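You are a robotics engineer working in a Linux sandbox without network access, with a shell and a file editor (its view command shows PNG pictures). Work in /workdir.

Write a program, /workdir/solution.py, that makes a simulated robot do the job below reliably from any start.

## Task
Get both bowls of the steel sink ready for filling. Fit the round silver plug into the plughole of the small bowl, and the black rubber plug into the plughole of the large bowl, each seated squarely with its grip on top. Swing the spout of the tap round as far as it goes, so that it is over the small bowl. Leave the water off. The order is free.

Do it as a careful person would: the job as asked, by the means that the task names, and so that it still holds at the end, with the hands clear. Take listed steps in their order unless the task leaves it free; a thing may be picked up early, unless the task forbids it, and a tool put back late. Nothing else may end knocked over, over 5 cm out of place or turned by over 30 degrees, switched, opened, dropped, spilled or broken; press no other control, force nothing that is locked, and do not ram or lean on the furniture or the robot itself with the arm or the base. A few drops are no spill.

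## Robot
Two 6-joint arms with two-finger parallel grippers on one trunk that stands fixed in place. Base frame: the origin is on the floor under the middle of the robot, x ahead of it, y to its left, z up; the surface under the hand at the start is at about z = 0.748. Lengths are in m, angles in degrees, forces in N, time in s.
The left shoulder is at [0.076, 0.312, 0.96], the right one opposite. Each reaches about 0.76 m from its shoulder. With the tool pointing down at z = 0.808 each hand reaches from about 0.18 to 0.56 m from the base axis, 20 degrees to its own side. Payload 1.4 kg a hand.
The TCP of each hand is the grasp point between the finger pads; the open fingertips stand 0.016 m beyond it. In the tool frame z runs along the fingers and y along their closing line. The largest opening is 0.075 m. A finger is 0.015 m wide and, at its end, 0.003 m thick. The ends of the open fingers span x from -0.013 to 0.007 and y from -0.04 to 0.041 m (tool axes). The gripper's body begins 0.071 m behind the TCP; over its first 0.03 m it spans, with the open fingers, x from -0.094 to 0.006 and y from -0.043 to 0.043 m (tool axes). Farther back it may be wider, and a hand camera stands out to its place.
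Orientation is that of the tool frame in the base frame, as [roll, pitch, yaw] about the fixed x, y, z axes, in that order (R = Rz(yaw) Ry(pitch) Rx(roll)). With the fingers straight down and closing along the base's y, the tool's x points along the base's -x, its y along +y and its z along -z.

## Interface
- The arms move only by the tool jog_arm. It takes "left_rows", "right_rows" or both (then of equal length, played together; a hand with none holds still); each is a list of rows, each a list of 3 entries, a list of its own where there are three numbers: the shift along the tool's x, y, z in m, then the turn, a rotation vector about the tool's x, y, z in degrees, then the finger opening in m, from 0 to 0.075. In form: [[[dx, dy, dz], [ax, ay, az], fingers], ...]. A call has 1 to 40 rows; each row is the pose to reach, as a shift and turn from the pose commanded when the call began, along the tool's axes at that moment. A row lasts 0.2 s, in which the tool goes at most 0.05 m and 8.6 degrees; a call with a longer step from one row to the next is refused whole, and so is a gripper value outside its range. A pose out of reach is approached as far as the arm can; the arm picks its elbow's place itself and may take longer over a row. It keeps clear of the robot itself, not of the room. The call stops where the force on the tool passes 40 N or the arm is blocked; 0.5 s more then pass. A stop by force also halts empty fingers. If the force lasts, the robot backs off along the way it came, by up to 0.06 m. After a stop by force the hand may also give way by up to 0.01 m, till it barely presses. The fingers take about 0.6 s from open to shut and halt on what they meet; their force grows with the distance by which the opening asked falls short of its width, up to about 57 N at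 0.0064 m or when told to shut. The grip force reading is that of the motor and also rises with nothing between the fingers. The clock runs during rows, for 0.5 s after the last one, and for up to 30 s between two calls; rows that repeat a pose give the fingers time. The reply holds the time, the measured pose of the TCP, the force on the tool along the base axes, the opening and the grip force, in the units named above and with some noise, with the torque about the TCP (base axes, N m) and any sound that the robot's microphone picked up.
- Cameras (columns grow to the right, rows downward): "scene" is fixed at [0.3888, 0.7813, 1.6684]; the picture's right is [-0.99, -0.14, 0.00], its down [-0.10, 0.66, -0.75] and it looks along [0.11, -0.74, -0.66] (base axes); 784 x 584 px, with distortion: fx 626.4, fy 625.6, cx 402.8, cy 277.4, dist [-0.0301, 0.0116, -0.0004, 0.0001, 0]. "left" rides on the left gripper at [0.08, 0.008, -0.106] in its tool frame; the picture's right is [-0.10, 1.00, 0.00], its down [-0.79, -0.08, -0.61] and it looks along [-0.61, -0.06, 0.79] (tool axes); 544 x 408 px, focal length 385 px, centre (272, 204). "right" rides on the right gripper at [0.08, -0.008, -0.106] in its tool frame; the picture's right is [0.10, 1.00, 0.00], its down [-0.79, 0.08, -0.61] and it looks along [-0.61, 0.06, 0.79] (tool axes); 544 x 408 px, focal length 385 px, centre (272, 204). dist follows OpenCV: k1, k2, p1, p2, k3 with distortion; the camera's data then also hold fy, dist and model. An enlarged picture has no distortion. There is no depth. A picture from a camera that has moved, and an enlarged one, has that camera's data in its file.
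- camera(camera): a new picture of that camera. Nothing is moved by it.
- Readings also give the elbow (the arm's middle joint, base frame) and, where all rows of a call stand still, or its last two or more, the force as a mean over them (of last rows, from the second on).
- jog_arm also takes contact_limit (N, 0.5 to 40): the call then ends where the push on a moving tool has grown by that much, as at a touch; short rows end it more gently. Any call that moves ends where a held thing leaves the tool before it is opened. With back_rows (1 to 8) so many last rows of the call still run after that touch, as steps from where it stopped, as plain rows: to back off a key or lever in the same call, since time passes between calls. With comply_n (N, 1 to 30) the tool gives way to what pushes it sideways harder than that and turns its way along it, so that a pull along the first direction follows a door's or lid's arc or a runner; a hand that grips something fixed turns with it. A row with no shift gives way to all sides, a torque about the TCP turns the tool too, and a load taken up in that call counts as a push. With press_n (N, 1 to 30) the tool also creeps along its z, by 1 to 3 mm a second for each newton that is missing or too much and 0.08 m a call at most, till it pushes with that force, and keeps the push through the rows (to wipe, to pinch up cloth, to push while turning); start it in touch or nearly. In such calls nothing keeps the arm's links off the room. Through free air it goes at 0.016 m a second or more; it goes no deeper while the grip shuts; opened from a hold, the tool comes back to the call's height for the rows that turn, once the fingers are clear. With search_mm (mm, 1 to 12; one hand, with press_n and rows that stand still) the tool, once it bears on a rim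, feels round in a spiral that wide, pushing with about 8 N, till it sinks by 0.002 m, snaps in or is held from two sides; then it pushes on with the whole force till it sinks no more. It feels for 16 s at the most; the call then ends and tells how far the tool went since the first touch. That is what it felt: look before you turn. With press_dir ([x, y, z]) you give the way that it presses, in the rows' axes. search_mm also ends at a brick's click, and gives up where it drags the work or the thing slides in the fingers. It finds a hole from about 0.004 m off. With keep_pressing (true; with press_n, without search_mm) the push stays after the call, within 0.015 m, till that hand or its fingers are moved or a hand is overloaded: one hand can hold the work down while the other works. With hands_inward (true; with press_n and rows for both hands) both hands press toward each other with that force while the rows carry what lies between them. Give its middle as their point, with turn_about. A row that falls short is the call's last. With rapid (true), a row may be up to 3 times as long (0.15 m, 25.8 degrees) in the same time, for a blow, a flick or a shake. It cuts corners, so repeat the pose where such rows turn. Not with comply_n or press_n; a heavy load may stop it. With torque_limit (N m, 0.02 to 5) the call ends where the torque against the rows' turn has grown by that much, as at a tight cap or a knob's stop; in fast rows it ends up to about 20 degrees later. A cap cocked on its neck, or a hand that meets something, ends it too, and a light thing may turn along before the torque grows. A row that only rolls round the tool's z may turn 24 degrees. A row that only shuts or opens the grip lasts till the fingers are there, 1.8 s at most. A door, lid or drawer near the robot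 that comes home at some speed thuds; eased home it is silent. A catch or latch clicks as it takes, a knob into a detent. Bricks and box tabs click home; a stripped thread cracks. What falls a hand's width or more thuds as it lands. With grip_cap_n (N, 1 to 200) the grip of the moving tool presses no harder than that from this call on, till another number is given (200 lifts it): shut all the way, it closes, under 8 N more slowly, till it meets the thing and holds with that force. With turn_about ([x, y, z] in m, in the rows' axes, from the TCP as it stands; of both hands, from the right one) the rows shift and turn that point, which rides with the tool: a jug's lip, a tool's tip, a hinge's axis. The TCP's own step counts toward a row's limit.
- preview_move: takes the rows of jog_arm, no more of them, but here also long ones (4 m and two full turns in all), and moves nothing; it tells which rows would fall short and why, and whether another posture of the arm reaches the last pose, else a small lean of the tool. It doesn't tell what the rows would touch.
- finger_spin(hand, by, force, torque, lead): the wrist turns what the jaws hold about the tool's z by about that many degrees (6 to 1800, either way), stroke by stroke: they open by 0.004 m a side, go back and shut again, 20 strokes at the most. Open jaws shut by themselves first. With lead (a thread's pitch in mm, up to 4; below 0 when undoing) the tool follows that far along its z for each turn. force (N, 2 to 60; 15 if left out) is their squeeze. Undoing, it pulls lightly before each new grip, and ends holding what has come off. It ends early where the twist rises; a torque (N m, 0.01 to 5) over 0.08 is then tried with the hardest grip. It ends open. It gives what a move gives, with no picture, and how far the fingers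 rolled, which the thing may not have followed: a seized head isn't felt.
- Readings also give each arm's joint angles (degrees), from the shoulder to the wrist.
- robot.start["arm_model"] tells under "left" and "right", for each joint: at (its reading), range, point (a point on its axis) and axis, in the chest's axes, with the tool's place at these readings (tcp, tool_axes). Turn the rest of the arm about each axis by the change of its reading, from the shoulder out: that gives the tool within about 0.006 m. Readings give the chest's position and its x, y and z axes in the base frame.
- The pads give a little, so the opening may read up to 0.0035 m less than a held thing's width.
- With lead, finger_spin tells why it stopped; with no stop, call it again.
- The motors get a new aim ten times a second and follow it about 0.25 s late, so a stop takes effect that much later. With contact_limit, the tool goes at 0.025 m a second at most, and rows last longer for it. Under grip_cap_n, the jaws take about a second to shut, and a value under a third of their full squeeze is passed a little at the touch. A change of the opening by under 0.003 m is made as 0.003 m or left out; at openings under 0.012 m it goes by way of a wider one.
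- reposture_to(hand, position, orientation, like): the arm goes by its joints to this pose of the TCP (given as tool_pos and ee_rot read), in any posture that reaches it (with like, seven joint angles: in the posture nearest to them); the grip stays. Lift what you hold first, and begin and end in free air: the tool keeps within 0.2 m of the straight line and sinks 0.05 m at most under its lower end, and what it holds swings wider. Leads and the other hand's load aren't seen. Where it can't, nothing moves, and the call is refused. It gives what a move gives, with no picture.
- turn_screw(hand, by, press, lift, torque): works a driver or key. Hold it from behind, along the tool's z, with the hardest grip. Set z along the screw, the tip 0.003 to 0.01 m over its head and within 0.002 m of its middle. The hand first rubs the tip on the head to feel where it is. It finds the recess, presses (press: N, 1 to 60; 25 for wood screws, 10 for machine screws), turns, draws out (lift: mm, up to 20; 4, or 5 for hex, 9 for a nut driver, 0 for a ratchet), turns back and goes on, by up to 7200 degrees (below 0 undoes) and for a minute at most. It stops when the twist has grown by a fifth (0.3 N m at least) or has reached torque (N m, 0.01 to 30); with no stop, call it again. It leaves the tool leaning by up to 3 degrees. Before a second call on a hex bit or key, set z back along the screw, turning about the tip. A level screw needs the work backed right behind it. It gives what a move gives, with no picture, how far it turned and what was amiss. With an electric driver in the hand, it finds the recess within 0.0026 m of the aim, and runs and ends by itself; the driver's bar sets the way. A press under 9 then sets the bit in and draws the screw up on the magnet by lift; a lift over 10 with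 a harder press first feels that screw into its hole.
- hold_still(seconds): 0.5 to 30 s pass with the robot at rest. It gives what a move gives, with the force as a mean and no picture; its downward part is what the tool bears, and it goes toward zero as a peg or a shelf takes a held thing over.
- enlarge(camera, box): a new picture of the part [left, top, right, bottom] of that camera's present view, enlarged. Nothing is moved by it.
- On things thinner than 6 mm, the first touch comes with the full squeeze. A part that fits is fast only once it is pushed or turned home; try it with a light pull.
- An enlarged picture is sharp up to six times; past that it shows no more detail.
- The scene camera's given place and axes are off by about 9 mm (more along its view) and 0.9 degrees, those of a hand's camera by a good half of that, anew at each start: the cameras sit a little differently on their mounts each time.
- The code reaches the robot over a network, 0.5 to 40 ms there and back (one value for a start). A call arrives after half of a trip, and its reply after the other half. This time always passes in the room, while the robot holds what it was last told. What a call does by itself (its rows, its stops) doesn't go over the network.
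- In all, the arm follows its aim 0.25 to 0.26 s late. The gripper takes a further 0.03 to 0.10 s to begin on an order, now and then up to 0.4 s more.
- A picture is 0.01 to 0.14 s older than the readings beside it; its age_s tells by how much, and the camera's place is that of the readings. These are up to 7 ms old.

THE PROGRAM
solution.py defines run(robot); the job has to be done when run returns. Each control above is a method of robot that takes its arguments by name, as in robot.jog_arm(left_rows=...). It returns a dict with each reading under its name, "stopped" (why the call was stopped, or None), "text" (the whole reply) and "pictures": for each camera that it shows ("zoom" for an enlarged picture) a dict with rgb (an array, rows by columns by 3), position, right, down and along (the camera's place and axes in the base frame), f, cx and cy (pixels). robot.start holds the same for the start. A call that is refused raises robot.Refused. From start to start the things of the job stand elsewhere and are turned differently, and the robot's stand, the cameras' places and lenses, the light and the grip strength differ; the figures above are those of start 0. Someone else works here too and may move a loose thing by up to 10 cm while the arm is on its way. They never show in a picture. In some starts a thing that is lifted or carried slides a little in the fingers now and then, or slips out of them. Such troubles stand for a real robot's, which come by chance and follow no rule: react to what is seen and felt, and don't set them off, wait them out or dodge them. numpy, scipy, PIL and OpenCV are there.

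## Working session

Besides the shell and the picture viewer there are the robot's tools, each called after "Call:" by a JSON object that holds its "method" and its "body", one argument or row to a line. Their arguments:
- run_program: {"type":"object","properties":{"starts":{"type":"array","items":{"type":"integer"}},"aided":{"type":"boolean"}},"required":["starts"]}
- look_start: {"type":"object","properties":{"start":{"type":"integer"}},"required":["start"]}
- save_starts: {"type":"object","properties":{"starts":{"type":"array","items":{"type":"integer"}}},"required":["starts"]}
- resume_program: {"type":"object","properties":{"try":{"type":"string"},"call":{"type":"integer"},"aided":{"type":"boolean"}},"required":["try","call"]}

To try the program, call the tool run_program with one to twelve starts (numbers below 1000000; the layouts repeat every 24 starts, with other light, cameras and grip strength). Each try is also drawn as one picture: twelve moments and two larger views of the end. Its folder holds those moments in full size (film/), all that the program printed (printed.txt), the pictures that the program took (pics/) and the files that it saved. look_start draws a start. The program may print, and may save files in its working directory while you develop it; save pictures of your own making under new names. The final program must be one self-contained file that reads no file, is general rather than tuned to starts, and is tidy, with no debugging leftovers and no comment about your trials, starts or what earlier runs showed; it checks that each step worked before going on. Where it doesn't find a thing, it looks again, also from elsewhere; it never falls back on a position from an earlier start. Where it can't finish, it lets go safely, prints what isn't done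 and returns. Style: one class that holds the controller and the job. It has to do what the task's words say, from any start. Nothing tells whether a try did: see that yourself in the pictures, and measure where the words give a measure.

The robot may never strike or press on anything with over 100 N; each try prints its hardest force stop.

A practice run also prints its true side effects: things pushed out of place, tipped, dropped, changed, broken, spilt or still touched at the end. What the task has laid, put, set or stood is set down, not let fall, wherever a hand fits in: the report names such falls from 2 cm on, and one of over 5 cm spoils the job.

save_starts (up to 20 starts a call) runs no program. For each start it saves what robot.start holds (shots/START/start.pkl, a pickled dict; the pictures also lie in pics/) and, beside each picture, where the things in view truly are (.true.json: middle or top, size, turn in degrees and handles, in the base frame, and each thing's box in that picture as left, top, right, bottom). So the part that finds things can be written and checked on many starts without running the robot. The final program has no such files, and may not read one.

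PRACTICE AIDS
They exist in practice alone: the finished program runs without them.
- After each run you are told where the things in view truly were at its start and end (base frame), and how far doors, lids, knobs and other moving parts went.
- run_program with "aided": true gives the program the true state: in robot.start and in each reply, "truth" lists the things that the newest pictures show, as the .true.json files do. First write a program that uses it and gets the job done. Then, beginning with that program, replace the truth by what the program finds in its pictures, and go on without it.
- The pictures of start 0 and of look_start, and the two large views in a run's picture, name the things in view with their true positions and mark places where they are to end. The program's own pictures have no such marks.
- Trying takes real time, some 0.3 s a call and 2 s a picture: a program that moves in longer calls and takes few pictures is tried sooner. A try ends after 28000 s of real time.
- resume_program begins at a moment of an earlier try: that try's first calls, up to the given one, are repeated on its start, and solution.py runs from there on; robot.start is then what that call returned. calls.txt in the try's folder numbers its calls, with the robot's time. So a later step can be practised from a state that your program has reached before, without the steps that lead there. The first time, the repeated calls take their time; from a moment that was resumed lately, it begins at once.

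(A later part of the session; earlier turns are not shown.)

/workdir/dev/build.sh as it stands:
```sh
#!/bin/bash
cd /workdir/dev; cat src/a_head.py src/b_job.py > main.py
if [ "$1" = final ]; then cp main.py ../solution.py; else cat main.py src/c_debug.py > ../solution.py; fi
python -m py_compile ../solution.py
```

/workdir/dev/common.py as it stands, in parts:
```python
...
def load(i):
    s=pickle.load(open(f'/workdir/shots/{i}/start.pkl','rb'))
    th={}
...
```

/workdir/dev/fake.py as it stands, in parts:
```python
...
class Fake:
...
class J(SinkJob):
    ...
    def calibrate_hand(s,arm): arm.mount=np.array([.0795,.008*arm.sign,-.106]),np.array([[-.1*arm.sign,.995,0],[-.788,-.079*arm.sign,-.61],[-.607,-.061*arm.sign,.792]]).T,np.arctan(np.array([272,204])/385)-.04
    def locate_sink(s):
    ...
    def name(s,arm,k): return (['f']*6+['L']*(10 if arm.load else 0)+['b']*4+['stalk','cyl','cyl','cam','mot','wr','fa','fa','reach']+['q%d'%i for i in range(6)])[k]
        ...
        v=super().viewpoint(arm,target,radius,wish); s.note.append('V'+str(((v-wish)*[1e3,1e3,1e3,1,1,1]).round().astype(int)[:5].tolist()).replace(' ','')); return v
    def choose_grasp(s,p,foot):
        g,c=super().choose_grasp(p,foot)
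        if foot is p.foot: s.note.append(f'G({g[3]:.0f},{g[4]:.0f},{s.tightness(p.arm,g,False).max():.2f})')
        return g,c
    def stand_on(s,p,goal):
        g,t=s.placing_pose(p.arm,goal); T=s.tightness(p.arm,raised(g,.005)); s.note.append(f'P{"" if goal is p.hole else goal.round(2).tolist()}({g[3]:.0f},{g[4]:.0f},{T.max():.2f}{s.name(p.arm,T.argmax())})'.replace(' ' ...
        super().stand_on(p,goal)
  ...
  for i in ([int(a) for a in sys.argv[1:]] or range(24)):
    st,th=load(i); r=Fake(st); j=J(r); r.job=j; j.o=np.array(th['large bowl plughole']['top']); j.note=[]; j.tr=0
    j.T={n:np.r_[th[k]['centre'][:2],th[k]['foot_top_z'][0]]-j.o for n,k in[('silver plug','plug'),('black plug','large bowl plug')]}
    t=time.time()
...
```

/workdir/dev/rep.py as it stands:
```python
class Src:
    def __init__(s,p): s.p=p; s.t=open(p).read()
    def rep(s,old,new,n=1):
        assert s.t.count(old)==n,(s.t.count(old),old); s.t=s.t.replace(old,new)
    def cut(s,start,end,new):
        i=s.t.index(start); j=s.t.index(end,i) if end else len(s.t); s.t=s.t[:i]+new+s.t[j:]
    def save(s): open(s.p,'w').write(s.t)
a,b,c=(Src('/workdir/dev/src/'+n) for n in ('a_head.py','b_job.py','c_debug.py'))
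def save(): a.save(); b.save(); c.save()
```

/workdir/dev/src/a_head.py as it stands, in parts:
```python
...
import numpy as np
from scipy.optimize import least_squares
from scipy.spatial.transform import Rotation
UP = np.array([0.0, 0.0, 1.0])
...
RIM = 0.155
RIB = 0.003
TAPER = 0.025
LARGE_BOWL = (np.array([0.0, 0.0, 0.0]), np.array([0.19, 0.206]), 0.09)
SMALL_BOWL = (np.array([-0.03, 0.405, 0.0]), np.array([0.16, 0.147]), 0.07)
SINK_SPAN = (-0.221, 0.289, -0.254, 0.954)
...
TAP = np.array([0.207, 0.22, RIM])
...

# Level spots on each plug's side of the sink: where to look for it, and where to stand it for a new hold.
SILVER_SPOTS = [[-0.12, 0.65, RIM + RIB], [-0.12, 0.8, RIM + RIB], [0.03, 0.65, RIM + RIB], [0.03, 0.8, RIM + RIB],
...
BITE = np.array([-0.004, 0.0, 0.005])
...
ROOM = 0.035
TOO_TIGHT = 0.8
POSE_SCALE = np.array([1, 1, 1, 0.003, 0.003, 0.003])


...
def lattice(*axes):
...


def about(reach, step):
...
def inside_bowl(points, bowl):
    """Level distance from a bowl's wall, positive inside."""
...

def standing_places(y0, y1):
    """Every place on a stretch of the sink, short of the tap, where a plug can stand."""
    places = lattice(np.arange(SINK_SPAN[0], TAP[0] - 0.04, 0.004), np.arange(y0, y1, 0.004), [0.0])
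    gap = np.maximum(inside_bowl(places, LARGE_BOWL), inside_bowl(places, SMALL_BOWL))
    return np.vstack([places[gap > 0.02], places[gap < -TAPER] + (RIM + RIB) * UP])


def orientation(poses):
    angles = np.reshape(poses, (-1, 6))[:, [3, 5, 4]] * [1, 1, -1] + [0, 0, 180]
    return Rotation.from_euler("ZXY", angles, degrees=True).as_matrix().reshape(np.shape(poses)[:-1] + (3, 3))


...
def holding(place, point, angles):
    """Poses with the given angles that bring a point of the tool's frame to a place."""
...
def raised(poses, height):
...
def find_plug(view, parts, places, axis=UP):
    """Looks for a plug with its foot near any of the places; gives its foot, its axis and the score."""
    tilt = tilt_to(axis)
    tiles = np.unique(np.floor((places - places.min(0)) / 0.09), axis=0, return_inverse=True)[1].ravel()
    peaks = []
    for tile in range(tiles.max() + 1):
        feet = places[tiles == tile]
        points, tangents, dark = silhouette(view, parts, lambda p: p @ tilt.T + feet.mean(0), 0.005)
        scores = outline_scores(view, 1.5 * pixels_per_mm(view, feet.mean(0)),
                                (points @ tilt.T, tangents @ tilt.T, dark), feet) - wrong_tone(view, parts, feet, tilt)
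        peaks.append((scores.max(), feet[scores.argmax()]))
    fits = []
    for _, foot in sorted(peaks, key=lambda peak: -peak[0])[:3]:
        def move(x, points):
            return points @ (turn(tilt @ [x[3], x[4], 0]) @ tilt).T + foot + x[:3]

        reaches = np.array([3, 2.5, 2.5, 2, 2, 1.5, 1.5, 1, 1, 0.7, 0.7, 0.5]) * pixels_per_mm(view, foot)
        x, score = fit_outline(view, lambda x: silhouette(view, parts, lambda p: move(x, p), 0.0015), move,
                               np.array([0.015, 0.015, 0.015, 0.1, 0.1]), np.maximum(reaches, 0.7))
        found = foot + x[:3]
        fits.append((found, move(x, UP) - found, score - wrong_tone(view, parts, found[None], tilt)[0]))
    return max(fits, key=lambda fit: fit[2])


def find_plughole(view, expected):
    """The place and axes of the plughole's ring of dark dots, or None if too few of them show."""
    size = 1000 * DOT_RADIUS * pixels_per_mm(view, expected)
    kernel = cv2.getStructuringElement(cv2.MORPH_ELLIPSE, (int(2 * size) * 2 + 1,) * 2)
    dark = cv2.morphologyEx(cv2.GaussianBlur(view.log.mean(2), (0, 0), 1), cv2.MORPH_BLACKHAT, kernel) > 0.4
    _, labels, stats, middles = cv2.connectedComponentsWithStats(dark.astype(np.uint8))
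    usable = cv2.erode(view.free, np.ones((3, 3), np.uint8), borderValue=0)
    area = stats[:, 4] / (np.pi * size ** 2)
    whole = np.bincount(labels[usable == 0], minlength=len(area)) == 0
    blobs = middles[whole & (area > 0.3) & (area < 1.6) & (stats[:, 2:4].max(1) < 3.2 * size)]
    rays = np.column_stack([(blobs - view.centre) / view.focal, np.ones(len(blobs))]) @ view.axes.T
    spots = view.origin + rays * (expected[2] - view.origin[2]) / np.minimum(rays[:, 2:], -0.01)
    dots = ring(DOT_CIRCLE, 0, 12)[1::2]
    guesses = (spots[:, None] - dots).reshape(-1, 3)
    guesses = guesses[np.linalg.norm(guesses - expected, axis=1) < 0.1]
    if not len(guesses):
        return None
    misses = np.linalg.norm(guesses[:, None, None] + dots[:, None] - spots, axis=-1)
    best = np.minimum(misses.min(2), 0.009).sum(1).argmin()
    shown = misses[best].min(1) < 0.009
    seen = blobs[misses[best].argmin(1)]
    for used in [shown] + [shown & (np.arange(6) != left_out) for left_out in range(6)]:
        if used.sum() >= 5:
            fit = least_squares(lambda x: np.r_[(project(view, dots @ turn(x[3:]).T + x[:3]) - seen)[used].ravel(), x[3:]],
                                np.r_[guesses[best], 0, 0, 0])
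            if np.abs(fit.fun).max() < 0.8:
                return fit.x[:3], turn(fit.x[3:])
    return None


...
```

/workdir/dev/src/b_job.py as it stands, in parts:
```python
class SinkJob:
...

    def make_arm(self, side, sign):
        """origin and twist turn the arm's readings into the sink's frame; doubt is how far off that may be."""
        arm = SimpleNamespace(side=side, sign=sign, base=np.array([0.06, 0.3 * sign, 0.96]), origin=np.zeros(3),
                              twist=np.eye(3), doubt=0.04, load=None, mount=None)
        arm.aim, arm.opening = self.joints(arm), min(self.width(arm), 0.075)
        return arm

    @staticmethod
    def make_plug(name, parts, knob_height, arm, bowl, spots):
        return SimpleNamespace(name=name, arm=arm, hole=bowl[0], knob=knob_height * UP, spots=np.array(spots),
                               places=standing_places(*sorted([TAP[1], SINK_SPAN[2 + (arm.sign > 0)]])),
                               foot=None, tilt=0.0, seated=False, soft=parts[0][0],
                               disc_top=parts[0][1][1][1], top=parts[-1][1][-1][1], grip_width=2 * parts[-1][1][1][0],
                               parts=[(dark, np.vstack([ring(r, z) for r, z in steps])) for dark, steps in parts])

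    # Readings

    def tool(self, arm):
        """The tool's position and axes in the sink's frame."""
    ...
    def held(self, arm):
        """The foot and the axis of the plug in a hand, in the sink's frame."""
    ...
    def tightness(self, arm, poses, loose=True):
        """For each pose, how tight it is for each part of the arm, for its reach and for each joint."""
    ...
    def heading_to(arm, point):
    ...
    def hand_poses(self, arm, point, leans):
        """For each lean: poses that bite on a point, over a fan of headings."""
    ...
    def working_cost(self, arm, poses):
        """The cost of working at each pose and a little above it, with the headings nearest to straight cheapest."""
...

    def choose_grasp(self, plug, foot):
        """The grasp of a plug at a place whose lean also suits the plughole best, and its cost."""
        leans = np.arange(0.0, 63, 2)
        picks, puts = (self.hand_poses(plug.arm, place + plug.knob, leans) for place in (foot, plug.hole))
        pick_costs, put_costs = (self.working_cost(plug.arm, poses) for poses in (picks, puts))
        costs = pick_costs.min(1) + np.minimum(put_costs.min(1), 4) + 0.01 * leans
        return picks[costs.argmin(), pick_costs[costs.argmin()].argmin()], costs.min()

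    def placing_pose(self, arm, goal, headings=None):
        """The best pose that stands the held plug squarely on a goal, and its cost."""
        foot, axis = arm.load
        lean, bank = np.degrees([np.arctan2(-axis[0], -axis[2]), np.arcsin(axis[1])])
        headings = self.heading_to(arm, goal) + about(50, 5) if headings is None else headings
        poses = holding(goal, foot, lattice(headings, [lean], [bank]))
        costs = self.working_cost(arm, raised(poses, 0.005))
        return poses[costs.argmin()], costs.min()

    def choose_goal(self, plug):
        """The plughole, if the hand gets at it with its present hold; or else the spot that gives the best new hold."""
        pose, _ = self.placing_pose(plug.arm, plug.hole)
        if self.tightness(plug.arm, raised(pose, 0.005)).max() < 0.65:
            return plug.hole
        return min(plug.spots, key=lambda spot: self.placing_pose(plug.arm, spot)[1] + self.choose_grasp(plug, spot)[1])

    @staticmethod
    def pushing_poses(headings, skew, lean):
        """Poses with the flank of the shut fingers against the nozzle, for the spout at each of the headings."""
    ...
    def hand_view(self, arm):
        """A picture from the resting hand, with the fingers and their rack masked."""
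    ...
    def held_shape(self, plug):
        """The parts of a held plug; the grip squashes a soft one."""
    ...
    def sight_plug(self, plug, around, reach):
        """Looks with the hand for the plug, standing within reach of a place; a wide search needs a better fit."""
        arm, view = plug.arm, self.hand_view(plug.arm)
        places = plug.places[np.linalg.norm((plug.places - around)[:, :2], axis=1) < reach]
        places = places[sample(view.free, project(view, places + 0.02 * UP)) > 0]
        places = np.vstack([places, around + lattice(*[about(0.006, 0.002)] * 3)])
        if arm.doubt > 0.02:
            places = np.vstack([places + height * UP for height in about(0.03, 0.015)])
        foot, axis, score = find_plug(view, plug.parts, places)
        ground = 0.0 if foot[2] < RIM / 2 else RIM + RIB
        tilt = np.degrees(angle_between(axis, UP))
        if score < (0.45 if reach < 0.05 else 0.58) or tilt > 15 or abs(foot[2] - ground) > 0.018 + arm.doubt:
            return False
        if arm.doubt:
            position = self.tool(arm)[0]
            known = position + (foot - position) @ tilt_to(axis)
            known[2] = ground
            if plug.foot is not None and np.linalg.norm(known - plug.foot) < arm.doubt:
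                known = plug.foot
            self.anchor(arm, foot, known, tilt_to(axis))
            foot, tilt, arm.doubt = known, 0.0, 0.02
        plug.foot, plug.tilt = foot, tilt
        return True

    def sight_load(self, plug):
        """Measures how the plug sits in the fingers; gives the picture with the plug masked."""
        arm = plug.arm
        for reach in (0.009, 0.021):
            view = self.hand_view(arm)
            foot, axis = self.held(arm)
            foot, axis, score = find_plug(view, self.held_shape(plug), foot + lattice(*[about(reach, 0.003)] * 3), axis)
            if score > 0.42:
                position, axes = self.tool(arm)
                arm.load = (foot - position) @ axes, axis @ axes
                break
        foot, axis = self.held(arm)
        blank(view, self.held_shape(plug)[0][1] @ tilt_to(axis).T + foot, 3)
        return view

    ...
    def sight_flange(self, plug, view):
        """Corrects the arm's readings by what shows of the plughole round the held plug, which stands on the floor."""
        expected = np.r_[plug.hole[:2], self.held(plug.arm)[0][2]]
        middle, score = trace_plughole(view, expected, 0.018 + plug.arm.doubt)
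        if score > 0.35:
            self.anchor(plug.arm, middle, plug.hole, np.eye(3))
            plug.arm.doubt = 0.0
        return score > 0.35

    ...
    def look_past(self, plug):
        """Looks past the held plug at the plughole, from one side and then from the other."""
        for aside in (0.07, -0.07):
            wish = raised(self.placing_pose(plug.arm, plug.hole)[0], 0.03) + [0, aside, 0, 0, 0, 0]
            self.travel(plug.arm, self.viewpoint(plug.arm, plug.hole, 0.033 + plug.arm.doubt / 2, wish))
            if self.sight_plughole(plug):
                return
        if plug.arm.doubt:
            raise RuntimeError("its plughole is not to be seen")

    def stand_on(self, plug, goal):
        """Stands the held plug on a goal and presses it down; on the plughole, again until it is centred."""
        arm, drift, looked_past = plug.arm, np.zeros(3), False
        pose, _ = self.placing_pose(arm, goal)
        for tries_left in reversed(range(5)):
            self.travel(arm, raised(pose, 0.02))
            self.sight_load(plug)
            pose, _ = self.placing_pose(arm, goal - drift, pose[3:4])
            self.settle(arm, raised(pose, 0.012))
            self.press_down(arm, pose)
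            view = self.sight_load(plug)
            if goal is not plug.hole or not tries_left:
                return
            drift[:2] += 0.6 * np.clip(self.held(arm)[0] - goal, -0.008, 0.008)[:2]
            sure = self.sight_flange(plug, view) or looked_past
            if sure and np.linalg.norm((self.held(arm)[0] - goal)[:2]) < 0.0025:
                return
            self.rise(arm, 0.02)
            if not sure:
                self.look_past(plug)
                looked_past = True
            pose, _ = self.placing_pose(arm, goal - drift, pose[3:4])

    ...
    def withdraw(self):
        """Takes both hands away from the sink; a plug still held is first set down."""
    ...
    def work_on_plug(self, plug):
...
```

```bash
cd /workdir/dev; cat > e.py <<'EOF'
from rep import *
a.rep("(area < 1.6)","(area < 2.4)")
a.rep('''    tiles = np.unique(np.floor((places - places.min(0)) / 0.09), axis=0, return_inverse=True)[1].ravel()
''','''    tile_size = min(0.09, 0.6 * np.ptp(places, axis=0).max())
    tiles = np.unique(np.floor((places - places.min(0)) / tile_size), axis=0, return_inverse=True)[1].ravel()
''')
b.cut("        arm = plug.arm\n        for reach in (0.009","        foot, axis = self.held(arm)\n        blank",'''        arm, view = plug.arm, self.hand_view(plug.arm)
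        foot, axis = self.held(arm)
        foot, axis, score = max((find_plug(view, self.held_shape(plug), foot + lattice(*[about(reach, 0.003)] * 3), axis)
                                 for reach in (0.003, 0.018)), key=lambda fit: fit[2])
        if score > 0.42:
            position, axes = self.tool(arm)
            arm.load = (foot - position) @ axes, axis @ axes
''')
b.rep("score > 0.35","score > 0.25",2)
b.rep("goal)[:2]) < 0.0025","goal)[:2]) < 0.003")
b.cut("    def choose_grasp","    @staticmethod\n    def pushing",'''    def choose_grasp(self, plug, foot):
        """The grasp of a plug at a place, and its cost; the lean has to suit the plughole, even if the hold shifts."""
        leans = np.arange(0.0, 63, 2)
        picks, puts = (self.hand_poses(plug.arm, place + plug.knob, leans) for place in (foot, plug.hole))
        pick_costs, put_costs = (self.working_cost(plug.arm, poses) for poses in (picks, puts))
        costs = pick_costs.min(1) + uniform_filter1d(np.minimum(put_costs.min(1), 4), 5, mode="nearest") + 0.01 * leans
        return picks[costs.argmin(), pick_costs[costs.argmin()].argmin()], costs.min()

    def placing_pose(self, arm, goal, headings=None):
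        """The best pose that stands the held plug squarely on a goal."""
        foot, axis = arm.load
        lean, bank = np.degrees([np.arctan2(-axis[0], -axis[2]), np.arcsin(axis[1])])
        headings = self.heading_to(arm, goal) + about(50, 5) if headings is None else headings
        poses = holding(goal, foot, lattice(headings, [lean], [bank]))
        return poses[self.working_cost(arm, raised(poses, 0.007)).argmin()]

    def choose_goal(self, plug):
        """The plughole, if the hand gets at it with its present hold; or else the spot that gives the best new hold."""
        def too_tight(goal):
            return self.tightness(plug.arm, raised(self.placing_pose(plug.arm, goal), 0.007)).max() > TOO_TIGHT

        if not too_tight(plug.hole):
            return plug.hole
        return min(plug.spots, key=lambda spot: (too_tight(spot), self.choose_grasp(plug, spot)[1]))

''')
b.rep("pose, _ = self.placing_pose","pose = self.placing_pose",3)
b.rep("self.placing_pose(plug.arm, plug.hole)[0]","self.placing_pose(plug.arm, plug.hole)")
a.rep("from scipy.optimize","from scipy.ndimage import uniform_filter1d\nfrom scipy.optimize")
save()
EOF
python e.py; ./build.sh; sed -i 's/g,t=s.placing_pose/g=s.placing_pose/' fake.py; python t_a.py 2>&1 | head -8; python fake.py 2>&1 | grep -v Done | sed 's/S([^)]*)//g; s/np.True_/T/g' | cut -c1-200
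```

```text
/workdir/dev/main.py:399: RuntimeWarning: invalid value encountered in divide
  tiles = np.unique(np.floor((places - places.min(0)) / tile_size), axis=0, return_inverse=True)[1].ravel()
0.06 [-0.033  0.406  0.002  0.003  0.     0.   ]
(array([-0.03288164,  0.4062194 ,  0.00162131]), array([[ 9.99999892e-01, -2.93200765e-04,  3.61512437e-04],
       [ 2.94352037e-04,  9.99994873e-01, -3.18866928e-03],
       [-3.60575663e-04,  3.18877535e-03,  9.99994851e-01]])) [-0.17199856  0.41636278  0.18951979]
[-0.02563834  0.46626723  0.00131192] 0.5259420164963536
0 [-33.6 470.6  15.2] [2.3 0.7] 0.73
0 [T, T] True 3s 2s 54 | G(6,18,0.63) P(-37,18,0.60L)   G(-4,44,0.11) P(29,44,0.60L) maxroute 0.92q3
1 [T, T] True 3s 2s 54 | G(0,18,0.63) P(-37,18,0.60L)   G(-5,40,0.02) P(29,40,0.60L) maxroute 0.91q3
2 [T, T] True 4s 3s 55 | G(9,30,0.63) P(-37,30,0.62cam)   G(2,20,0.00) P(-1,20,0.60L) maxroute 0.86q3
3 [T, T] True 4s 3s 56 | G(17,28,0.63) P(-35,28,0.60L)   G(2,44,0.00) P(30,44,0.60L) maxroute 0.58f
4 [T, T] True 4s 3s 55 | G(15,26,0.63) P(-35,26,0.60L)   G(-0,36,0.12) P(24,36,0.60L) maxroute 0.58f
5 [T, T] True 3s 2s 47 | G(2,22,0.63) P(-37,22,0.60L)  G(-3,20,0.00) P(-6,20,0.60L) maxroute 0.91q3
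6 [T, T] True 4s 3s 53 | G(4,18,0.63) P(-37,18,0.60L)   G(3,26,0.00) P(15,26,0.60L) maxroute 0.58f
7 [T, T] True 3s 2s 54 | G(5,18,0.63) P(-37,18,0.60L)   G(-3,28,0.06) P(14,28,0.60L) maxroute 0.90q3
8 [T, T] True 3s 2s 48 | G(17,28,0.63) P(-36,28,0.60L)  G(-8,26,0.00) P(-21,26,0.60L) maxroute 0.97q3
9 [T, T] True 4s 3s 52 | G(21,12,0.62) P(-26,12,0.60L)   G(12,32,0.00) P(20,32,0.60L) maxroute 0.58f
10 [T, T] True 4s 3s 55 | G(6,26,0.63) P(-35,26,0.60L)   G(2,32,0.11) P(24,32,0.60L) maxroute 0.58f
11 [T, T] True 4s 3s 56 | G(-6,30,0.63) P(-35,30,0.64cam)   G(-5,58,0.50) P(-40,58,0.60L) maxroute 0.74L
12 [T, T] True 4s 3s 54 | G(22,22,0.63) P(-35,22,0.60L)   G(14,44,0.00) P(29,44,0.60L) maxroute 0.72f
13 [T, T] True 4s 3s 55 | G(2,28,0.63) P(-35,28,0.60L)   G(-5,46,0.05) P(30,46,0.60L) maxroute 0.58f
14 [T, T] True 5s 4s 54 | G(32,14,0.62) P(-32,14,0.60L)   G(17,20,0.06) P(5,20,0.60L) maxroute 0.58f
15 [T, T] True 4s 2s 54 | G(2,18,0.63) P(-37,18,0.60L)   G(-9,32,0.00) P(19,32,0.60L) maxroute 0.89q3
16 [T, T] True 4s 3s 54 | G(13,18,0.63) P(-37,18,0.60L)   G(-0,20,0.00) P(-1,20,0.60L) maxroute 0.91q3
17 [T, T] True 4s 3s 47 | G(2,28,0.63) P(-36,28,0.60L)  G(-6,28,0.19) P(-21,28,0.60L) maxroute 0.93q3
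18 [T, T] True 4s 3s 54 | G(9,18,0.63) P(-37,18,0.60L)   G(18,20,0.05) P(-1,20,0.60L) maxroute 0.90q3
19 [T, T] True 4s 3s 54 | G(-0,18,0.63) P(-37,18,0.60L)   G(0,40,0.12) P(29,40,0.60L) maxroute 0.87q3
20 [T, T] True 4s 3s 54 | G(12,18,0.63) P(-37,18,0.60L)   G(-6,42,0.00) P(29,42,0.60L) maxroute 0.90q3
21 [T, T] True 3s 2s 54 | G(-1,20,0.63) P(-37,20,0.60L)   G(18,18,0.10) P(-1,18,0.60L) maxroute 0.90q3
22 [T, T] True 5s 4s 56 | G(20,28,0.63) P(-35,28,0.60L)   G(-3,34,0.00) P(25,34,0.60L) maxroute 0.58f
23 [T, T] True 3s 3s 47 | G(-2,24,0.63) P(-37,24,0.60L)  G(-8,26,0.00) P(-21,26,0.60L) maxroute 0.92q3
```

```bash
cd /workdir/dev; python - <<'EOF'
from common import load
import numpy as np
for i in range(24):
    st,th=load(i); o=np.array(th['large bowl plughole']['top'])
    print(i,o[:2].round(3),((np.array(th['plug']['centre'])-o)[:2]*1e3).round(),((np.array(th['large bowl plug']['centre'])-o)[:2]*1e3).round(), np.array(th['plug']['centre'])[:2].round(2),np.array(th['large bowl plug']['centre'])[:2].round(2))
EOF
cat > t_grid.py <<'EOF'
import sys; which=int(sys.argv[1]); sys.argv=sys.argv[:1]
from fake import *
import io,contextlib
for i in (11,12,8,9):
    st,th=load(i); o=np.array(th['large bowl plughole']['top']); print('layout',i,o[:2])
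    xs,ys=([-.18,-.1,-.02,.04,.09,.13],[.59,.66,.74,.82,.9]) if which==0 else ([-.125,-.08,0,.08,.125],[-.14,-.08,0,.08,.14])
    for x in xs:
        row=[]
        for y in ys:
            f=np.array([x,y,RIM+RIB if which==0 else 0])
            if which==1 and inside_bowl(f,LARGE_BOWL)<.035: row.append('-'); continue
            r=Fake(st); j=J(r); r.job=j; j.o=o; j.note=[]; j.tr=0; j.T={'silver plug':f,'black plug':f}
            for a in j.arms: j.calibrate_hand(a); a.doubt=0
            j.locate_sink(); j.spout=205; j.withdraw(); j.spout=[205,140][which]; p=j.plugs[which]; p.foot=f; j.note=[]
            buf=io.StringIO()
            with contextlib.redirect_stdout(buf): j.work_on_plug(p)
            G=[n for n in j.note if n[0]=='G']; P=[n for n in j.note if n[0]=='P']
            msg=set(buf.getvalue().replace(p.name+': ','').splitlines())
            row.append(f"{'ok' if p.seated else 'NO'}{len(P)} {G[0] if G else ''}{msg or ''}")
        print(f'{x:6.3f}',' | '.join(row),flush=True)
EOF
(timeout 560 python t_grid.py 0 > /tmp/g0.txt 2>&1 &) ; timeout 560 python t_grid.py 1 > /tmp/g1.txt 2>&1; sleep 5; cat /tmp/g0.txt /tmp/g1.txt | cut -c1-260
```

```text
0 [ 0.585 -0.305] [-94. 653.] [127. -35.] [0.49 0.35] [ 0.71 -0.34]
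1 [ 0.585 -0.305] [-184.  607.] [108. -53.] [0.4 0.3] [ 0.69 -0.36]
2 [ 0.585 -0.305] [ 24. 693.] [ 1. 24.] [0.61 0.39] [ 0.59 -0.28]
3 [ 0.635 -0.305] [-132.  739.] [72. 30.] [0.5  0.43] [ 0.71 -0.28]
4 [ 0.635 -0.255] [-105.  681.] [ 47. -46.] [0.53 0.43] [ 0.68 -0.3 ]
5 [ 0.585 -0.355] [-94. 672.] [11. 26.] [0.49 0.32] [ 0.6  -0.33]
6 [ 0.585 -0.255] [-35. 588.] [ 51. -17.] [0.55 0.33] [ 0.64 -0.27]
7 [ 0.585 -0.305] [-56. 645.] [ 61. -28.] [0.53 0.34] [ 0.65 -0.33]
8 [ 0.585 -0.405] [-105.  830.] [40. 24.] [0.48 0.42] [ 0.62 -0.38]
9 [ 0.585 -0.205] [-162.  647.] [62. 27.] [0.42 0.44] [ 0.65 -0.18]
10 [ 0.635 -0.255] [-161.  599.] [ 30. -28.] [0.47 0.34] [ 0.66 -0.28]
11 [ 0.635 -0.355] [-132.  609.] [129.  -3.] [0.5  0.25] [ 0.76 -0.36]
12 [ 0.635 -0.155] [-136.  635.] [55. 14.] [0.5  0.48] [ 0.69 -0.14]
13 [ 0.635 -0.305] [-35. 625.] [ 82. -47.] [0.6  0.32] [ 0.72 -0.35]
14 [ 0.585 -0.255] [-147.  788.] [-9. 15.] [0.44 0.53] [ 0.58 -0.24]
15 [ 0.585 -0.305] [-73. 623.] [ 66. -87.] [0.51 0.32] [ 0.65 -0.39]
16 [ 0.585 -0.305] [-111.  698.] [22.  1.] [0.47 0.39] [ 0.61 -0.3 ]
17 [ 0.585 -0.405] [-83. 721.] [52. 42.] [0.5  0.32] [ 0.64 -0.36]
18 [ 0.585 -0.305] [-84. 676.] [-10.  36.] [0.5  0.37] [ 0.57 -0.27]
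19 [ 0.585 -0.305] [-54. 604.] [113.  10.] [0.53 0.3 ] [ 0.7 -0.3]
20 [ 0.585 -0.305] [-112.  690.] [114. -64.] [0.47 0.38] [ 0.7  -0.37]
21 [ 0.585 -0.305] [-27. 600.] [-15.  33.] [0.56 0.3 ] [ 0.57 -0.27]
22 [ 0.635 -0.305] [-125.  772.] [ 34. -23.] [0.51 0.47] [ 0.67 -0.33]
23 [ 0.585 -0.355] [-10. 639.] [ 40. -25.] [0.57 0.28] [ 0.62 -0.38]
layout 11 [ 0.635 -0.355]
-0.180 ok1 G(-9,30,0.63) | ok1 G(1,30,0.63) | ok1 G(12,30,0.63) | ok1 G(23,30,0.63) | ok1 G(32,30,0.63)
-0.100 ok1 G(-8,30,0.63) | ok1 G(1,30,0.63) | ok1 G(10,30,0.63) | ok1 G(19,30,0.63) | ok1 G(27,30,0.63)
-0.020 ok1 G(-7,32,0.63) | ok1 G(1,32,0.63) | ok1 G(9,32,0.63) | ok1 G(17,34,0.63) | NO6 G(24,44,0.63)
 0.040 NO6 G(-6,46,0.63) | NO6 G(0,44,0.63) | NO6 G(8,46,0.63) | NO6 G(15,48,0.63) | NO6 G(22,52,0.81)
 0.090 ok2 G(29,62,0.74) | NO6 G(0,52,0.81) | NO0 G(7,54,0.96){'it is out of reach'} | NO0 G(14,56,1.12){'it is out of reach'} | NO0 G(20,62,1.58){'it is out of reach'}
 0.130 NO0 G(-5,62,1.58){'it is out of reach'} | NO0 G(0,62,1.58){'it is out of reach'} | NO0 G(7,62,1.58){'it is out of reach'} | NO0 G(13,62,1.58){'it is out of reach'} | NO0 G(19,62,2.15){'it is out of reach'}
layout 12 [ 0.635 -0.155]
-0.180 ok1 G(19,22,0.63) | ok1 G(27,22,0.63) | ok1 G(36,22,0.63) | ok1 G(43,28,0.63) | ok2 G(48,38,0.63)
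-0.100 ok1 G(16,22,0.63) | ok1 G(23,24,0.63) | ok1 G(31,30,0.63) | ok2 G(38,38,0.63) | ok2 G(43,50,0.66)
-0.020 ok1 G(14,32,0.63) | ok2 G(20,38,0.63) | ok2 G(27,46,0.63) | ok2 G(33,52,0.81) | NO0 G(39,62,1.58){'it is out of reach'}
 0.040 ok2 G(32,50,0.63) | ok2 G(18,50,0.66) | NO0 G(25,56,1.12){'it is out of reach'} | NO0 G(31,62,1.58){'it is out of reach'} | NO0 G(36,62,2.67){'it is out of reach'}
 0.090 ok2 G(36,62,0.61) | NO0 G(17,60,1.43){'it is out of reach'} | NO0 G(23,62,1.58){'it is out of reach'} | NO0 G(29,62,2.65){'it is out of reach'} | NO0 G(34,62,4.34){'it is out of reach'}
 0.130 NO0 G(21,62,1.35){'it is out of reach'} | NO0 G(16,62,1.66){'it is out of reach'} | NO0 G(22,62,2.72){'it is out of reach'} | NO0 G(27,62,4.09){'it is out of reach'} | NO0 G(32,62,5.71){'it is out of reach'}
layout 8 [ 0.585 -0.405]
-0.180 ok1 G(-18,28,0.63) | ok1 G(-7,28,0.63) | ok1 G(6,28,0.63) | ok1 G(18,28,0.63) | ok1 G(29,28,0.63)
-0.100 ok1 G(-15,28,0.63) | ok1 G(-6,28,0.63) | ok1 G(5,28,0.63) | ok1 G(15,28,0.63) | ok1 G(25,28,0.63)
-0.020 ok1 G(-13,28,0.63) | ok1 G(-5,28,0.63) | ok1 G(4,28,0.63) | ok1 G(13,28,0.63) | ok1 G(21,28,0.63)
 0.040 ok1 G(-12,34,0.63) | ok1 G(-5,32,0.63) | ok1 G(4,32,0.63) | ok1 G(12,34,0.63) | ok2 G(19,38,0.63)
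 0.090 ok3 G(-11,46,0.63) | ok2 G(-4,44,0.63) | ok2 G(3,44,0.63) | ok3 G(11,46,0.63) | ok3 G(18,50,0.66)
 0.130 ok3 G(-10,52,0.81) | ok3 G(-4,52,0.81) | ok3 G(3,50,0.66) | ok3 G(10,52,0.81) | NO0 G(17,56,1.12){'it is out of reach'}
layout 11 [ 0.635 -0.355]
-0.125 - | NO6 G(-67,0,0.94){'the right hand has no clear way'} | NO0 G(-57,0,1.23){'it is out of reach'} | NO0 G(53,0,1.07){'it is out of reach'} | -
-0.080 ok1 G(-72,34,0.42) | ok1 G(-65,28,0.57) | NO6 G(-56,6,0.33) | ok1 G(53,24,0.79) | ok1 G(60,32,0.62)
 0.000 ok1 G(-59,42,0.33) | ok1 G(-28,30,0.12) | ok1 G(-25,30,0.20) | ok1 G(22,30,0.10) | ok1 G(43,44,0.79)
 0.080 ok1 G(-42,56,0.57) | ok1 G(-12,48,0.15) | ok1 G(-5,46,0.00) | ok1 G(42,56,0.80) | NO0 G(17,46,1.18){'it is out of reach'}
 0.125 - | ok1 G(-11,58,0.66) | ok1 G(-4,56,0.45) | NO0 G(37,62,1.11){'it is out of reach'} | -
layout 12 [ 0.635 -0.155]
-0.125 - | NO0 G(58,0,1.23){'it is out of reach'} | NO6 G(63,0,0.89){'the right hand has no clear way'} | NO0 G(62,6,0.99){'it is out of reach'} | -
-0.080 NO0 G(51,2,1.38){'it is out of reach'} | NO6 G(-43,4,0.76){'the right hand has no clear way'} | ok1 G(66,32,0.34) | ok1 G(69,32,0.00) | ok1 G(80,34,0.33)
 0.000 ok1 G(-50,42,0.46) | ok1 G(-29,32,0.18) | ok1 G(24,34,0.19) | ok1 G(26,36,0.18) | ok1 G(41,48,0.78)
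 0.080 ok1 G(-40,56,0.59) | ok1 G(6,46,0.01) | ok1 G(12,50,0.00) | ok1 G(44,58,0.79) | NO0 G(14,60,1.17){'it is out of reach'}
 0.125 - | ok1 G(5,56,0.49) | ok1 G(12,60,0.65) | NO0 G(28,62,1.26){'it is out of reach'} | -
layout 8 [ 0.585 -0.405]
-0.125 - | NO0 G(-65,0,1.00){'it is out of reach'} | NO0 G(-65,0,1.01){'it is out of reach'} | NO0 G(46,0,1.24){'it is out of reach'} | -
-0.080 ok1 G(-79,34,0.34) | ok1 G(-73,20,0.00) | ok1 G(-63,20,0.47) | ok1 G(47,14,0.73) | ok1 G(54,28,0.84)
 0.000 ok1 G(-70,36,0.33) | ok1 G(-19,22,0.00) | ok1 G(-11,20,0.00) | ok1 G(12,20,0.13) | ok1 G(44,44,0.79)
 0.080 ok1 G(-52,50,0.44) | ok1 G(-17,40,0.00) | ok1 G(-10,36,0.00) | ok1 G(43,42,0.80) | NO0 G(18,42,1.18){'it is out of reach'}
 0.125 - | ok1 G(-16,50,0.17) | ok1 G(-9,46,0.05) | NO0 G(48,60,1.00){'it is out of reach'} | -
layout 9 [ 0.585 -0.205]
-0.125 - | NO0 G(22,0,1.29){'it is out of reach'} | NO6 G(58,0,0.88){'the right hand has no clear way'} | ok2 G(59,0,0.87) | -
-0.080 NO0 G(-56,24,1.02){'it is out of reach'} | NO6 G(-48,0,0.38){'the right hand has no clear way'} | ok1 G(62,20,0.14) | ok1 G(61,20,0.17) | ok1 G(78,34,0.35)
 0.000 ok1 G(-55,38,0.40) | ok1 G(2,20,0.02) | ok1 G(10,20,0.00) | ok1 G(18,22,0.05) | ok1 G(44,46,0.79)
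 0.080 ok1 G(-49,44,0.46) | ok1 G(1,34,0.00) | ok1 G(9,34,0.06) | ok1 G(46,44,0.78) | NO0 G(16,52,1.18){'it is out of reach'}
 0.125 - | ok1 G(1,44,0.00) | ok1 G(8,46,0.04) | NO0 G(55,60,0.93){'the right hand has no clear way'} | -
```

```bash
cd /workdir/dev; cat > moved.py <<'EOF'
import re,sys,glob,numpy as np
from common import load
for d in sorted(sum((glob.glob(f'../runs/{r}_start*') for r in sys.argv[1:]),[])):
    s=int(d.split('start')[1]); st,th=load(s%24); o=np.array(th['large bowl plughole']['top']); t=open(d+'/debug.txt').read(); out=[]
    for n,k in(('silver','plug'),('black','large bowl plug')):
        p=(np.array(th[k]['centre'])-o)[:2]*1e3
        seen=[np.array(eval(m))[:2] for m in re.findall(r'sight_plug %s plug  0.02\n   #\d+ plug (\[.*?\])'%n,t)]
        out.append(f'{n} {p.round()} moved {(seen[0]-p).round() if seen else None}')
    print(d[8:],*out)
EOF
python moved.py 011 012 013
cat > t_one.py <<'EOF'
import sys; A=sys.argv[1:]; sys.argv=sys.argv[:1]
from fake import *
i,which,x,y=int(A[0]),int(A[1]),float(A[2]),float(A[3])
st,th=load(i); o=np.array(th['large bowl plughole']['top']); f=np.array([x,y,RIM+RIB if which==0 else 0])
r=Fake(st); j=J(r); r.job=j; j.o=o; j.note=[]; j.tr=0; j.T={'silver plug':f,'black plug':f}
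for a in j.arms: j.calibrate_hand(a); a.doubt=0
j.locate_sink(); j.spout=205; j.withdraw(); j.spout=[205,140][which]; p=j.plugs[which]; p.foot=f; j.note=[]
j.work_on_plug(p); print(*j.note[:40])
EOF
python t_one.py 11 0 0.04 0.66; python t_one.py 11 1 -0.08 0; python t_one.py 9 1 -0.08 -0.08
```

```text
011_start1 silver [-184.  607.] moved None black [108. -53.] moved None
011_start2 silver [ 24. 693.] moved None black [ 1. 24.] moved None
011_start3 silver [-132.  739.] moved None black [72. 30.] moved None
011_start4 silver [-105.  681.] moved None black [ 47. -46.] moved None
012_start10 silver [-161.  599.] moved [54. 21.] black [ 30. -28.] moved [3. 7.]
012_start11 silver [-132.  609.] moved [94. 34.] black [129.  -3.] moved [ 3. -6.]
012_start4 silver [-105.  681.] moved [5. 1.] black [ 47. -46.] moved [ 2. -8.]
012_start5 silver [-94. 672.] moved [6. 6.] black [11. 26.] moved [-0. -1.]
012_start6 silver [-35. 588.] moved [2. 6.] black [ 51. -17.] moved [ 3. -9.]
012_start7 silver [-56. 645.] moved [-1. -1.] black [ 61. -28.] moved [ 4. -1.]
012_start8 silver [-105.  830.] moved [2. 5.] black [40. 24.] moved [ 33. -51.]
012_start9 silver [-162.  647.] moved [2. 7.] black [62. 27.] moved [ 3. -1.]
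013_start11 silver [-132.  609.] moved [1. 1.] black [129.  -3.] moved [ 3. -8.]
013_start12 silver [-136.  635.] moved [2. 4.] black [55. 14.] moved [-61. -64.]
013_start13 silver [-35. 625.] moved [5. 0.] black [ 82. -47.] moved [ 5. -0.]
013_start14 silver [-147.  788.] moved [0. 8.] black [-9. 15.] moved [ 4. -4.]
013_start16 silver [-111.  698.] moved [3. 4.] black [22.  1.] moved [ 0. -1.]
013_start17 silver [-83. 721.] moved [-22. -53.] black [52. 42.] moved [ 3. -3.]
V[-69,0,57,1,14] r0:0.11reach G(0,44,0.63) V[-5,0,20,0,2] r0:0.09reach G(0,44,0.63) r0:0.47f P[-0.03,0.34,0.0](-50,44,0.60L) r2:0.29L G(-45,36,0.52) V[-1,3,21,-3,4] r0:0.08f G(-45,36,0.52) r0:0.62reach P[-0.03,0.34,0.0](-40,36,0.60L) r0:0.56reach G(-45,36,0.52) V[-1,3,21,-3,4] r0:0.50reach G(-45,36,0.52) r0:0.62reach P[-0.03,0.34,0.0](-40,36,0.60L) r0:0.56reach G(-45,36,0.52) V[-1,3,21,-3,4] r0:0.50reach G(-45,36,0.52) r0:0.62reach P[-0.03,0.34,0.0](-40,36,0.60L) r0:0.56reach G(-45,36,0.52) V[-1,3,21,-3,4] r0:0.50reach G(-45,36,0.52) r0:0.62reach P[-0.03,0.34,0.0](-40,36,0.60L) r0:0.56reach G(-45,36,0.52) V[-1,3,21,-3,4] r0:0.50reach
V[14,49,0,-21,0] r0:0.23q3 G(-56,6,0.33) V[-7,9,18,0,2] r0:0.16q3 G(-56,6,0.33) r0:0.57f P[-0.08,0.0,0.0](-56,6,0.60L) r0:0.30reach G(-56,6,0.33) V[-7,9,18,0,2] r0:0.35reach G(-56,6,0.33) r0:0.57f P[-0.08,0.0,0.0](-56,6,0.60L) r0:0.30reach G(-56,6,0.33) V[-7,9,18,0,2] r0:0.35reach G(-56,6,0.33) r0:0.57f P[-0.08,0.0,0.0](-56,6,0.60L) r0:0.30reach G(-56,6,0.33) V[-7,9,18,0,2] r0:0.35reach G(-56,6,0.33) r0:0.57f P[-0.08,0.0,0.0](-56,6,0.60L) r0:0.30reach G(-56,6,0.33) V[-7,9,18,0,2] r0:0.35reach G(-56,6,0.33) r0:0.57f P[-0.08,0.0,0.0](-56,6,0.60L) r0:0.30reach G(-56,6,0.33) V[-7,9,18,0,2] r0:0.35reach
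black plug: the right hand has no clear way
black plug: the right hand has no clear way
black plug: the right hand has no clear way
black plug: the right hand has no clear way
black plug: the right hand has no clear way
black plug: the right hand has no clear way
V[18,-5,0,2,-4] r0:0.10q3 G(-48,0,0.38) V[-2,2,20,0,0] r0:0.05q3 G(-48,0,0.38) r0:0.57f P[0.08,0.0,0.0](59,0,5.59reach) P[0.08,0.0,0.0](59,0,5.59reach) P[0.08,0.0,0.0](59,0,5.59reach) P[0.08,0.0,0.0](59,0,5.59reach) P[0.08,0.0,0.0](59,0,5.59reach) P[0.08,0.0,0.0](59,0,5.59reach) | r2:0.23f |
```

```bash
cd /workdir/dev; cat > e.py <<'EOF'
from rep import *
a.cut("def standing_places","def orientation",'''def level_places(side, step, margin):
    """A grid of the places on the left (1) or right (-1) of the tap that are level for a margin all round."""
    ys = np.arange(TAP[1], SINK_SPAN[2 + (side > 0)] - side * margin, side * step)
    places = lattice(np.arange(SINK_SPAN[0] + margin, TAP[0] - 0.04, step), ys, [0.0])
    gap = np.maximum(inside_bowl(places, LARGE_BOWL), inside_bowl(places, SMALL_BOWL))
    return np.vstack([places[gap > margin], places[gap < -TAPER - margin] + (RIM + RIB) * UP])


''')
a.rep("# Level spots on each plug's side of the sink: where to look for it, and where to stand it for a new hold.","# Where to point the hand's camera in a search of each plug's side of the sink.")
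b.rep("places=standing_places(*sorted([TAP[1], SINK_SPAN[2 + (arm.sign > 0)]])),","places=level_places(arm.sign, 0.004, 0.01),")
b.rep("about(50, 5)","HEADING_FAN",2)
a.rep("TOO_TIGHT = 0.8\n","TOO_TIGHT = 0.8\nHEADING_FAN = np.arange(-105, 106, 5)\n")
b.rep('uniform_filter1d(np.minimum(put_costs.min(1), 4), 5, mode="nearest")','uniform_filter1d(np.log1p(put_costs.min(1)), 5, mode="nearest")')
b.rep('''        return min(plug.spots, key=lambda spot: (too_tight(spot), self.choose_grasp(plug, spot)[1]))
''','''        spots = [spot for spot in level_places(plug.arm.sign, 0.03, 0.05) if not too_tight(spot)]
        if not spots:
            raise RuntimeError("there is no place to take a new hold on it")
        return min(spots, key=lambda spot: self.choose_grasp(plug, spot)[1])
''')
save()
EOF
python e.py; ./build.sh; cat > t_g.sh <<'EOF'
(timeout 570 python t_grid.py 0 > /tmp/g0.txt 2>&1 &) ; timeout 570 python t_grid.py 1 > /tmp/g1.txt 2>&1; sleep 5; cat /tmp/g0.txt /tmp/g1.txt | sed "s/'it is out of reach'/oor/g; s/the [a-z]* hand has no clear way/noway/g; s/there is no place to take a new hold on it/noplace/g" | cut -c1-260
EOF
bash t_g.sh
```

```text
layout 11 [ 0.635 -0.355]
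-0.180 ok1 G(-9,32,0.63) | ok1 G(1,32,0.63) | ok1 G(12,32,0.63) | ok1 G(23,32,0.63) | ok1 G(32,32,0.63)
-0.100 ok1 G(-8,32,0.63) | ok1 G(1,32,0.63) | ok1 G(10,32,0.63) | ok1 G(19,32,0.63) | ok1 G(27,32,0.63)
-0.020 ok1 G(-7,32,0.63) | ok1 G(1,32,0.63) | ok1 G(9,32,0.63) | ok1 G(17,34,0.63) | ok2 G(24,40,0.63)
 0.040 ok3 G(-6,44,0.63) | ok2 G(0,42,0.63) | ok3 G(8,44,0.63) | ok3 G(15,48,0.63) | ok4 G(22,52,0.81)
layout 11 [ 0.635 -0.355]
-0.125 - | ok1 G(-122,34,0.86) | NO0 G(63,0,0.89){'noplace'} | NO0 G(58,0,0.89){'noplace'} | -
-0.080 ok1 G(-87,32,0.36) | ok1 G(-75,28,0.00) | ok1 G(-76,28,0.05) | ok1 G(68,28,0.00) | ok1 G(90,32,0.33)
 0.000 ok1 G(-59,42,0.33) | ok1 G(-28,30,0.12) | ok1 G(-25,30,0.20) | ok1 G(22,30,0.10) | ok1 G(43,44,0.79)
 0.080 ok1 G(-42,56,0.57) | ok1 G(-12,48,0.15) | ok1 G(-5,46,0.00) | ok1 G(42,56,0.80) | NO0 G(17,46,1.18){oor}
 0.125 - | ok1 G(-11,60,0.65) | ok1 G(-4,56,0.45) | NO0 G(37,62,1.11){oor} | -
layout 12 [ 0.635 -0.155]
-0.125 - | NO0 G(-67,0,0.94){'noplace'} | ok1 G(123,32,0.86) | ok1 G(117,42,0.87) | -
-0.080 ok1 G(-89,34,0.22) | ok1 G(-78,32,0.00) | ok1 G(71,32,0.16) | ok1 G(69,32,0.00) | ok1 G(80,34,0.33)
 0.000 ok1 G(-55,40,0.40) | ok1 G(-29,32,0.18) | ok1 G(24,32,0.12) | ok1 G(26,36,0.18) | ok1 G(41,50,0.78)
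 0.080 ok1 G(-40,56,0.59) | ok1 G(6,46,0.01) | ok1 G(12,50,0.00) | ok1 G(44,58,0.79) | NO0 G(14,60,1.17){oor}
 0.125 - | ok1 G(5,56,0.49) | ok1 G(12,60,0.65) | NO0 G(28,62,1.26){oor} | -
layout 8 [ 0.585 -0.405]
-0.125 - | ok1 G(-125,36,0.79) | NO0 G(60,0,0.85){'noplace'} | NO0 G(61,0,0.87){'noplace'} | -
-0.080 ok1 G(-84,34,0.29) | ok1 G(-73,20,0.00) | ok1 G(-68,20,0.18) | ok1 G(62,20,0.15) | ok1 G(89,32,0.33)
 0.000 ok1 G(-70,36,0.33) | ok1 G(-19,22,0.00) | ok1 G(-11,20,0.00) | ok1 G(12,20,0.13) | ok1 G(84,34,0.79)
 0.080 ok1 G(-52,50,0.44) | ok1 G(-17,40,0.00) | ok1 G(-10,36,0.00) | ok1 G(43,42,0.80) | NO0 G(18,42,1.18){oor}
 0.125 - | ok1 G(-16,50,0.17) | ok1 G(-9,46,0.05) | NO0 G(48,60,1.00){oor} | -
layout 9 [ 0.585 -0.205]
-0.125 - | NO0 G(-68,0,0.96){oor} | NO0 G(58,0,0.88){'noplace'} | ok1 G(124,38,0.79) | -
-0.080 ok1 G(-91,32,0.32) | ok1 G(-103,20,0.06) | ok1 G(62,20,0.14) | ok1 G(61,20,0.17) | ok1 G(83,34,0.30)
 0.000 ok1 G(-75,34,0.38) | ok1 G(2,20,0.02) | ok1 G(10,20,0.00) | ok1 G(18,22,0.05) | ok1 G(79,44,0.80)
 0.080 ok1 G(-49,44,0.46) | ok1 G(1,34,0.00) | ok1 G(9,34,0.06) | ok1 G(46,44,0.78) | NO0 G(16,52,1.18){oor}
 0.125 - | ok1 G(1,44,0.00) | ok1 G(8,46,0.04) | NO0 G(55,60,0.93){'noway'} | -
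```

```bash
cd /workdir/dev; pkill -f t_grid; time python t_one.py 11 0 0.04 0.59 | tr ' ' '\n' | grep -E '^(G|P)' | uniq | tr '\n' ' '; cat > t_b.py <<'EOF'
import sys; sys.argv=sys.argv[:1]
from fake import *
st,th=load(11); r=Fake(st); j=J(r); r.job=j; j.o=np.array(th['large bowl plughole']['top']); j.note=[]; j.tr=0; j.locate_sink(); j.spout=205; p=j.plugs[0]
for lean in (30,36,44,50,56,62):
    R=orientation(np.array([0,0,0,0,lean,0.])); p.arm.load=(BITE-p.knob@R, UP@R); out=[]
    for x in (-.17,-.12,-.06,0):
        g=j.placing_pose(p.arm,np.array([x,.65,RIM+RIB])); T=j.tightness(p.arm,raised(g,.007)); out.append(f'{T.max():.2f}{j.name(p.arm,T.argmax())}{T.argmax()} h{g[3]:.0f}')
    print(lean,out)
EOF
python t_b.py
```

```text
G(-6,44,0.63) P[0.01,0.4,0.0](-29,44,0.60L) G(-24,38,0.43) P[-0.08,0.34,0.0](-73,38,0.60L) G(-68,32,0.43) P(-40,32,0.71cam) 30 ['0.74L6 h-1', '0.74L6 h-1', '0.74L6 h-1', '0.89reach28 h-0']
36 ['0.74L6 h-1', '0.74L6 h-1', '0.74L6 h-1', '0.74L6 h-0']
44 ['0.74L6 h-1', '0.74L6 h-1', '0.74L6 h-1', '0.74L6 h-0']
50 ['0.74L10 h-1', '0.74L6 h-1', '0.74L9 h-1', '0.74L10 h-0']
56 ['0.74L6 h-1', '0.74L6 h-1', '0.74L6 h64', '0.74L6 h55']
62 ['0.74L6 h-1', '0.77cam23 h4', '0.74L6 h69', '0.74L12 h60']
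real	0m13.698s
user	0m13.066s
sys	0m0.837s
```

```bash
cd /workdir/dev; cat > e.py <<'EOF'
from rep import *
b.cut("    def choose_grasp","    def placing_pose",'''    def choose_grasp(self, plug, foot):
        """The grasp of a plug at a place, and how badly its lean, give or take a little, suits the plughole."""
        leans = np.arange(0.0, 63, 2)
        picks, puts = (self.hand_poses(plug.arm, place + plug.knob, leans) for place in (foot, plug.hole))
        pick_costs, put_costs = (self.working_cost(plug.arm, poses) for poses in (picks, puts))
        misfits = uniform_filter1d(np.log1p(put_costs.min(1)), 5, mode="nearest")
        best = (pick_costs.min(1) + misfits + 0.01 * leans).argmin()
        return picks[best, pick_costs[best].argmin()], misfits[best] + 0.1 * pick_costs[best].min()

''')
b.rep("level_places(plug.arm.sign, 0.03, 0.05)","level_places(plug.arm.sign, 0.045, 0.05)")
save()
EOF
python e.py; ./build.sh; for a in "11 0 0.04 0.59" "11 0 0.04 0.82" "11 0 0.09 0.66" "8 0 0.125 0.7" "12 0 -0.02 0.82" "12 0 0.04 0.66" "11 1 -0.11 0" "9 1 -0.11 -0.03" "8 1 -0.11 0.03"; do echo -n "$a: "; python t_one.py $a | tr ' ' '\n' | grep -E '^(G|P|reach|way|hold)' | uniq | tr '\n' ' '; echo; done
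```

```text
11 0 0.04 0.59: G(-6,44,0.63) P[0.01,0.4,0.0](-29,44,0.60L) G(-24,38,0.43) P[-0.08,0.36,0.0](-71,38,0.60L) G(-71,32,0.43) P(-40,32,0.71cam) 
11 0 0.04 0.82: G(15,48,0.63) P[0.01,0.4,0.0](-29,48,0.60L) G(-24,38,0.43) P[-0.08,0.36,0.0](-71,38,0.60L) G(-71,32,0.43) P(-40,32,0.71cam) 
11 0 0.09 0.66: G(0,52,0.81) P[0.01,0.36,0.0](-32,52,0.60L) G(-27,44,0.43) P[0.01,0.4,0.0](-29,44,0.60L) G(-24,38,0.43) P[-0.08,0.36,0.0](-71,38,0.60L) G(-71,32,0.43) P(-40,32,0.71cam) 
8 0 0.125 0.7: G(-0,50,0.66) P[0.01,0.36,0.0](-33,50,0.60L) G(-33,38,0.43) P[0.01,0.4,0.0](-30,38,0.60L) G(-30,32,0.43) P(-36,32,0.70cam) 
12 0 -0.02 0.82: G(33,52,0.81) P[0.01,0.36,0.0](-25,52,0.60L) G(-15,28,0.43) P(-35,28,0.60L) 
12 0 0.04 0.66: G(18,50,0.66) P[0.01,0.36,0.0](-30,50,0.60L) G(-15,28,0.43) P(-35,28,0.60L) 
11 1 -0.11 0: G(-107,30,0.64) P(-25,30,0.60L) 
9 1 -0.11 -0.03: G(114,24,0.62) P(10,24,0.60L) 
8 1 -0.11 0.03: G(-115,22,0.62) P(-11,22,0.60L) 
```

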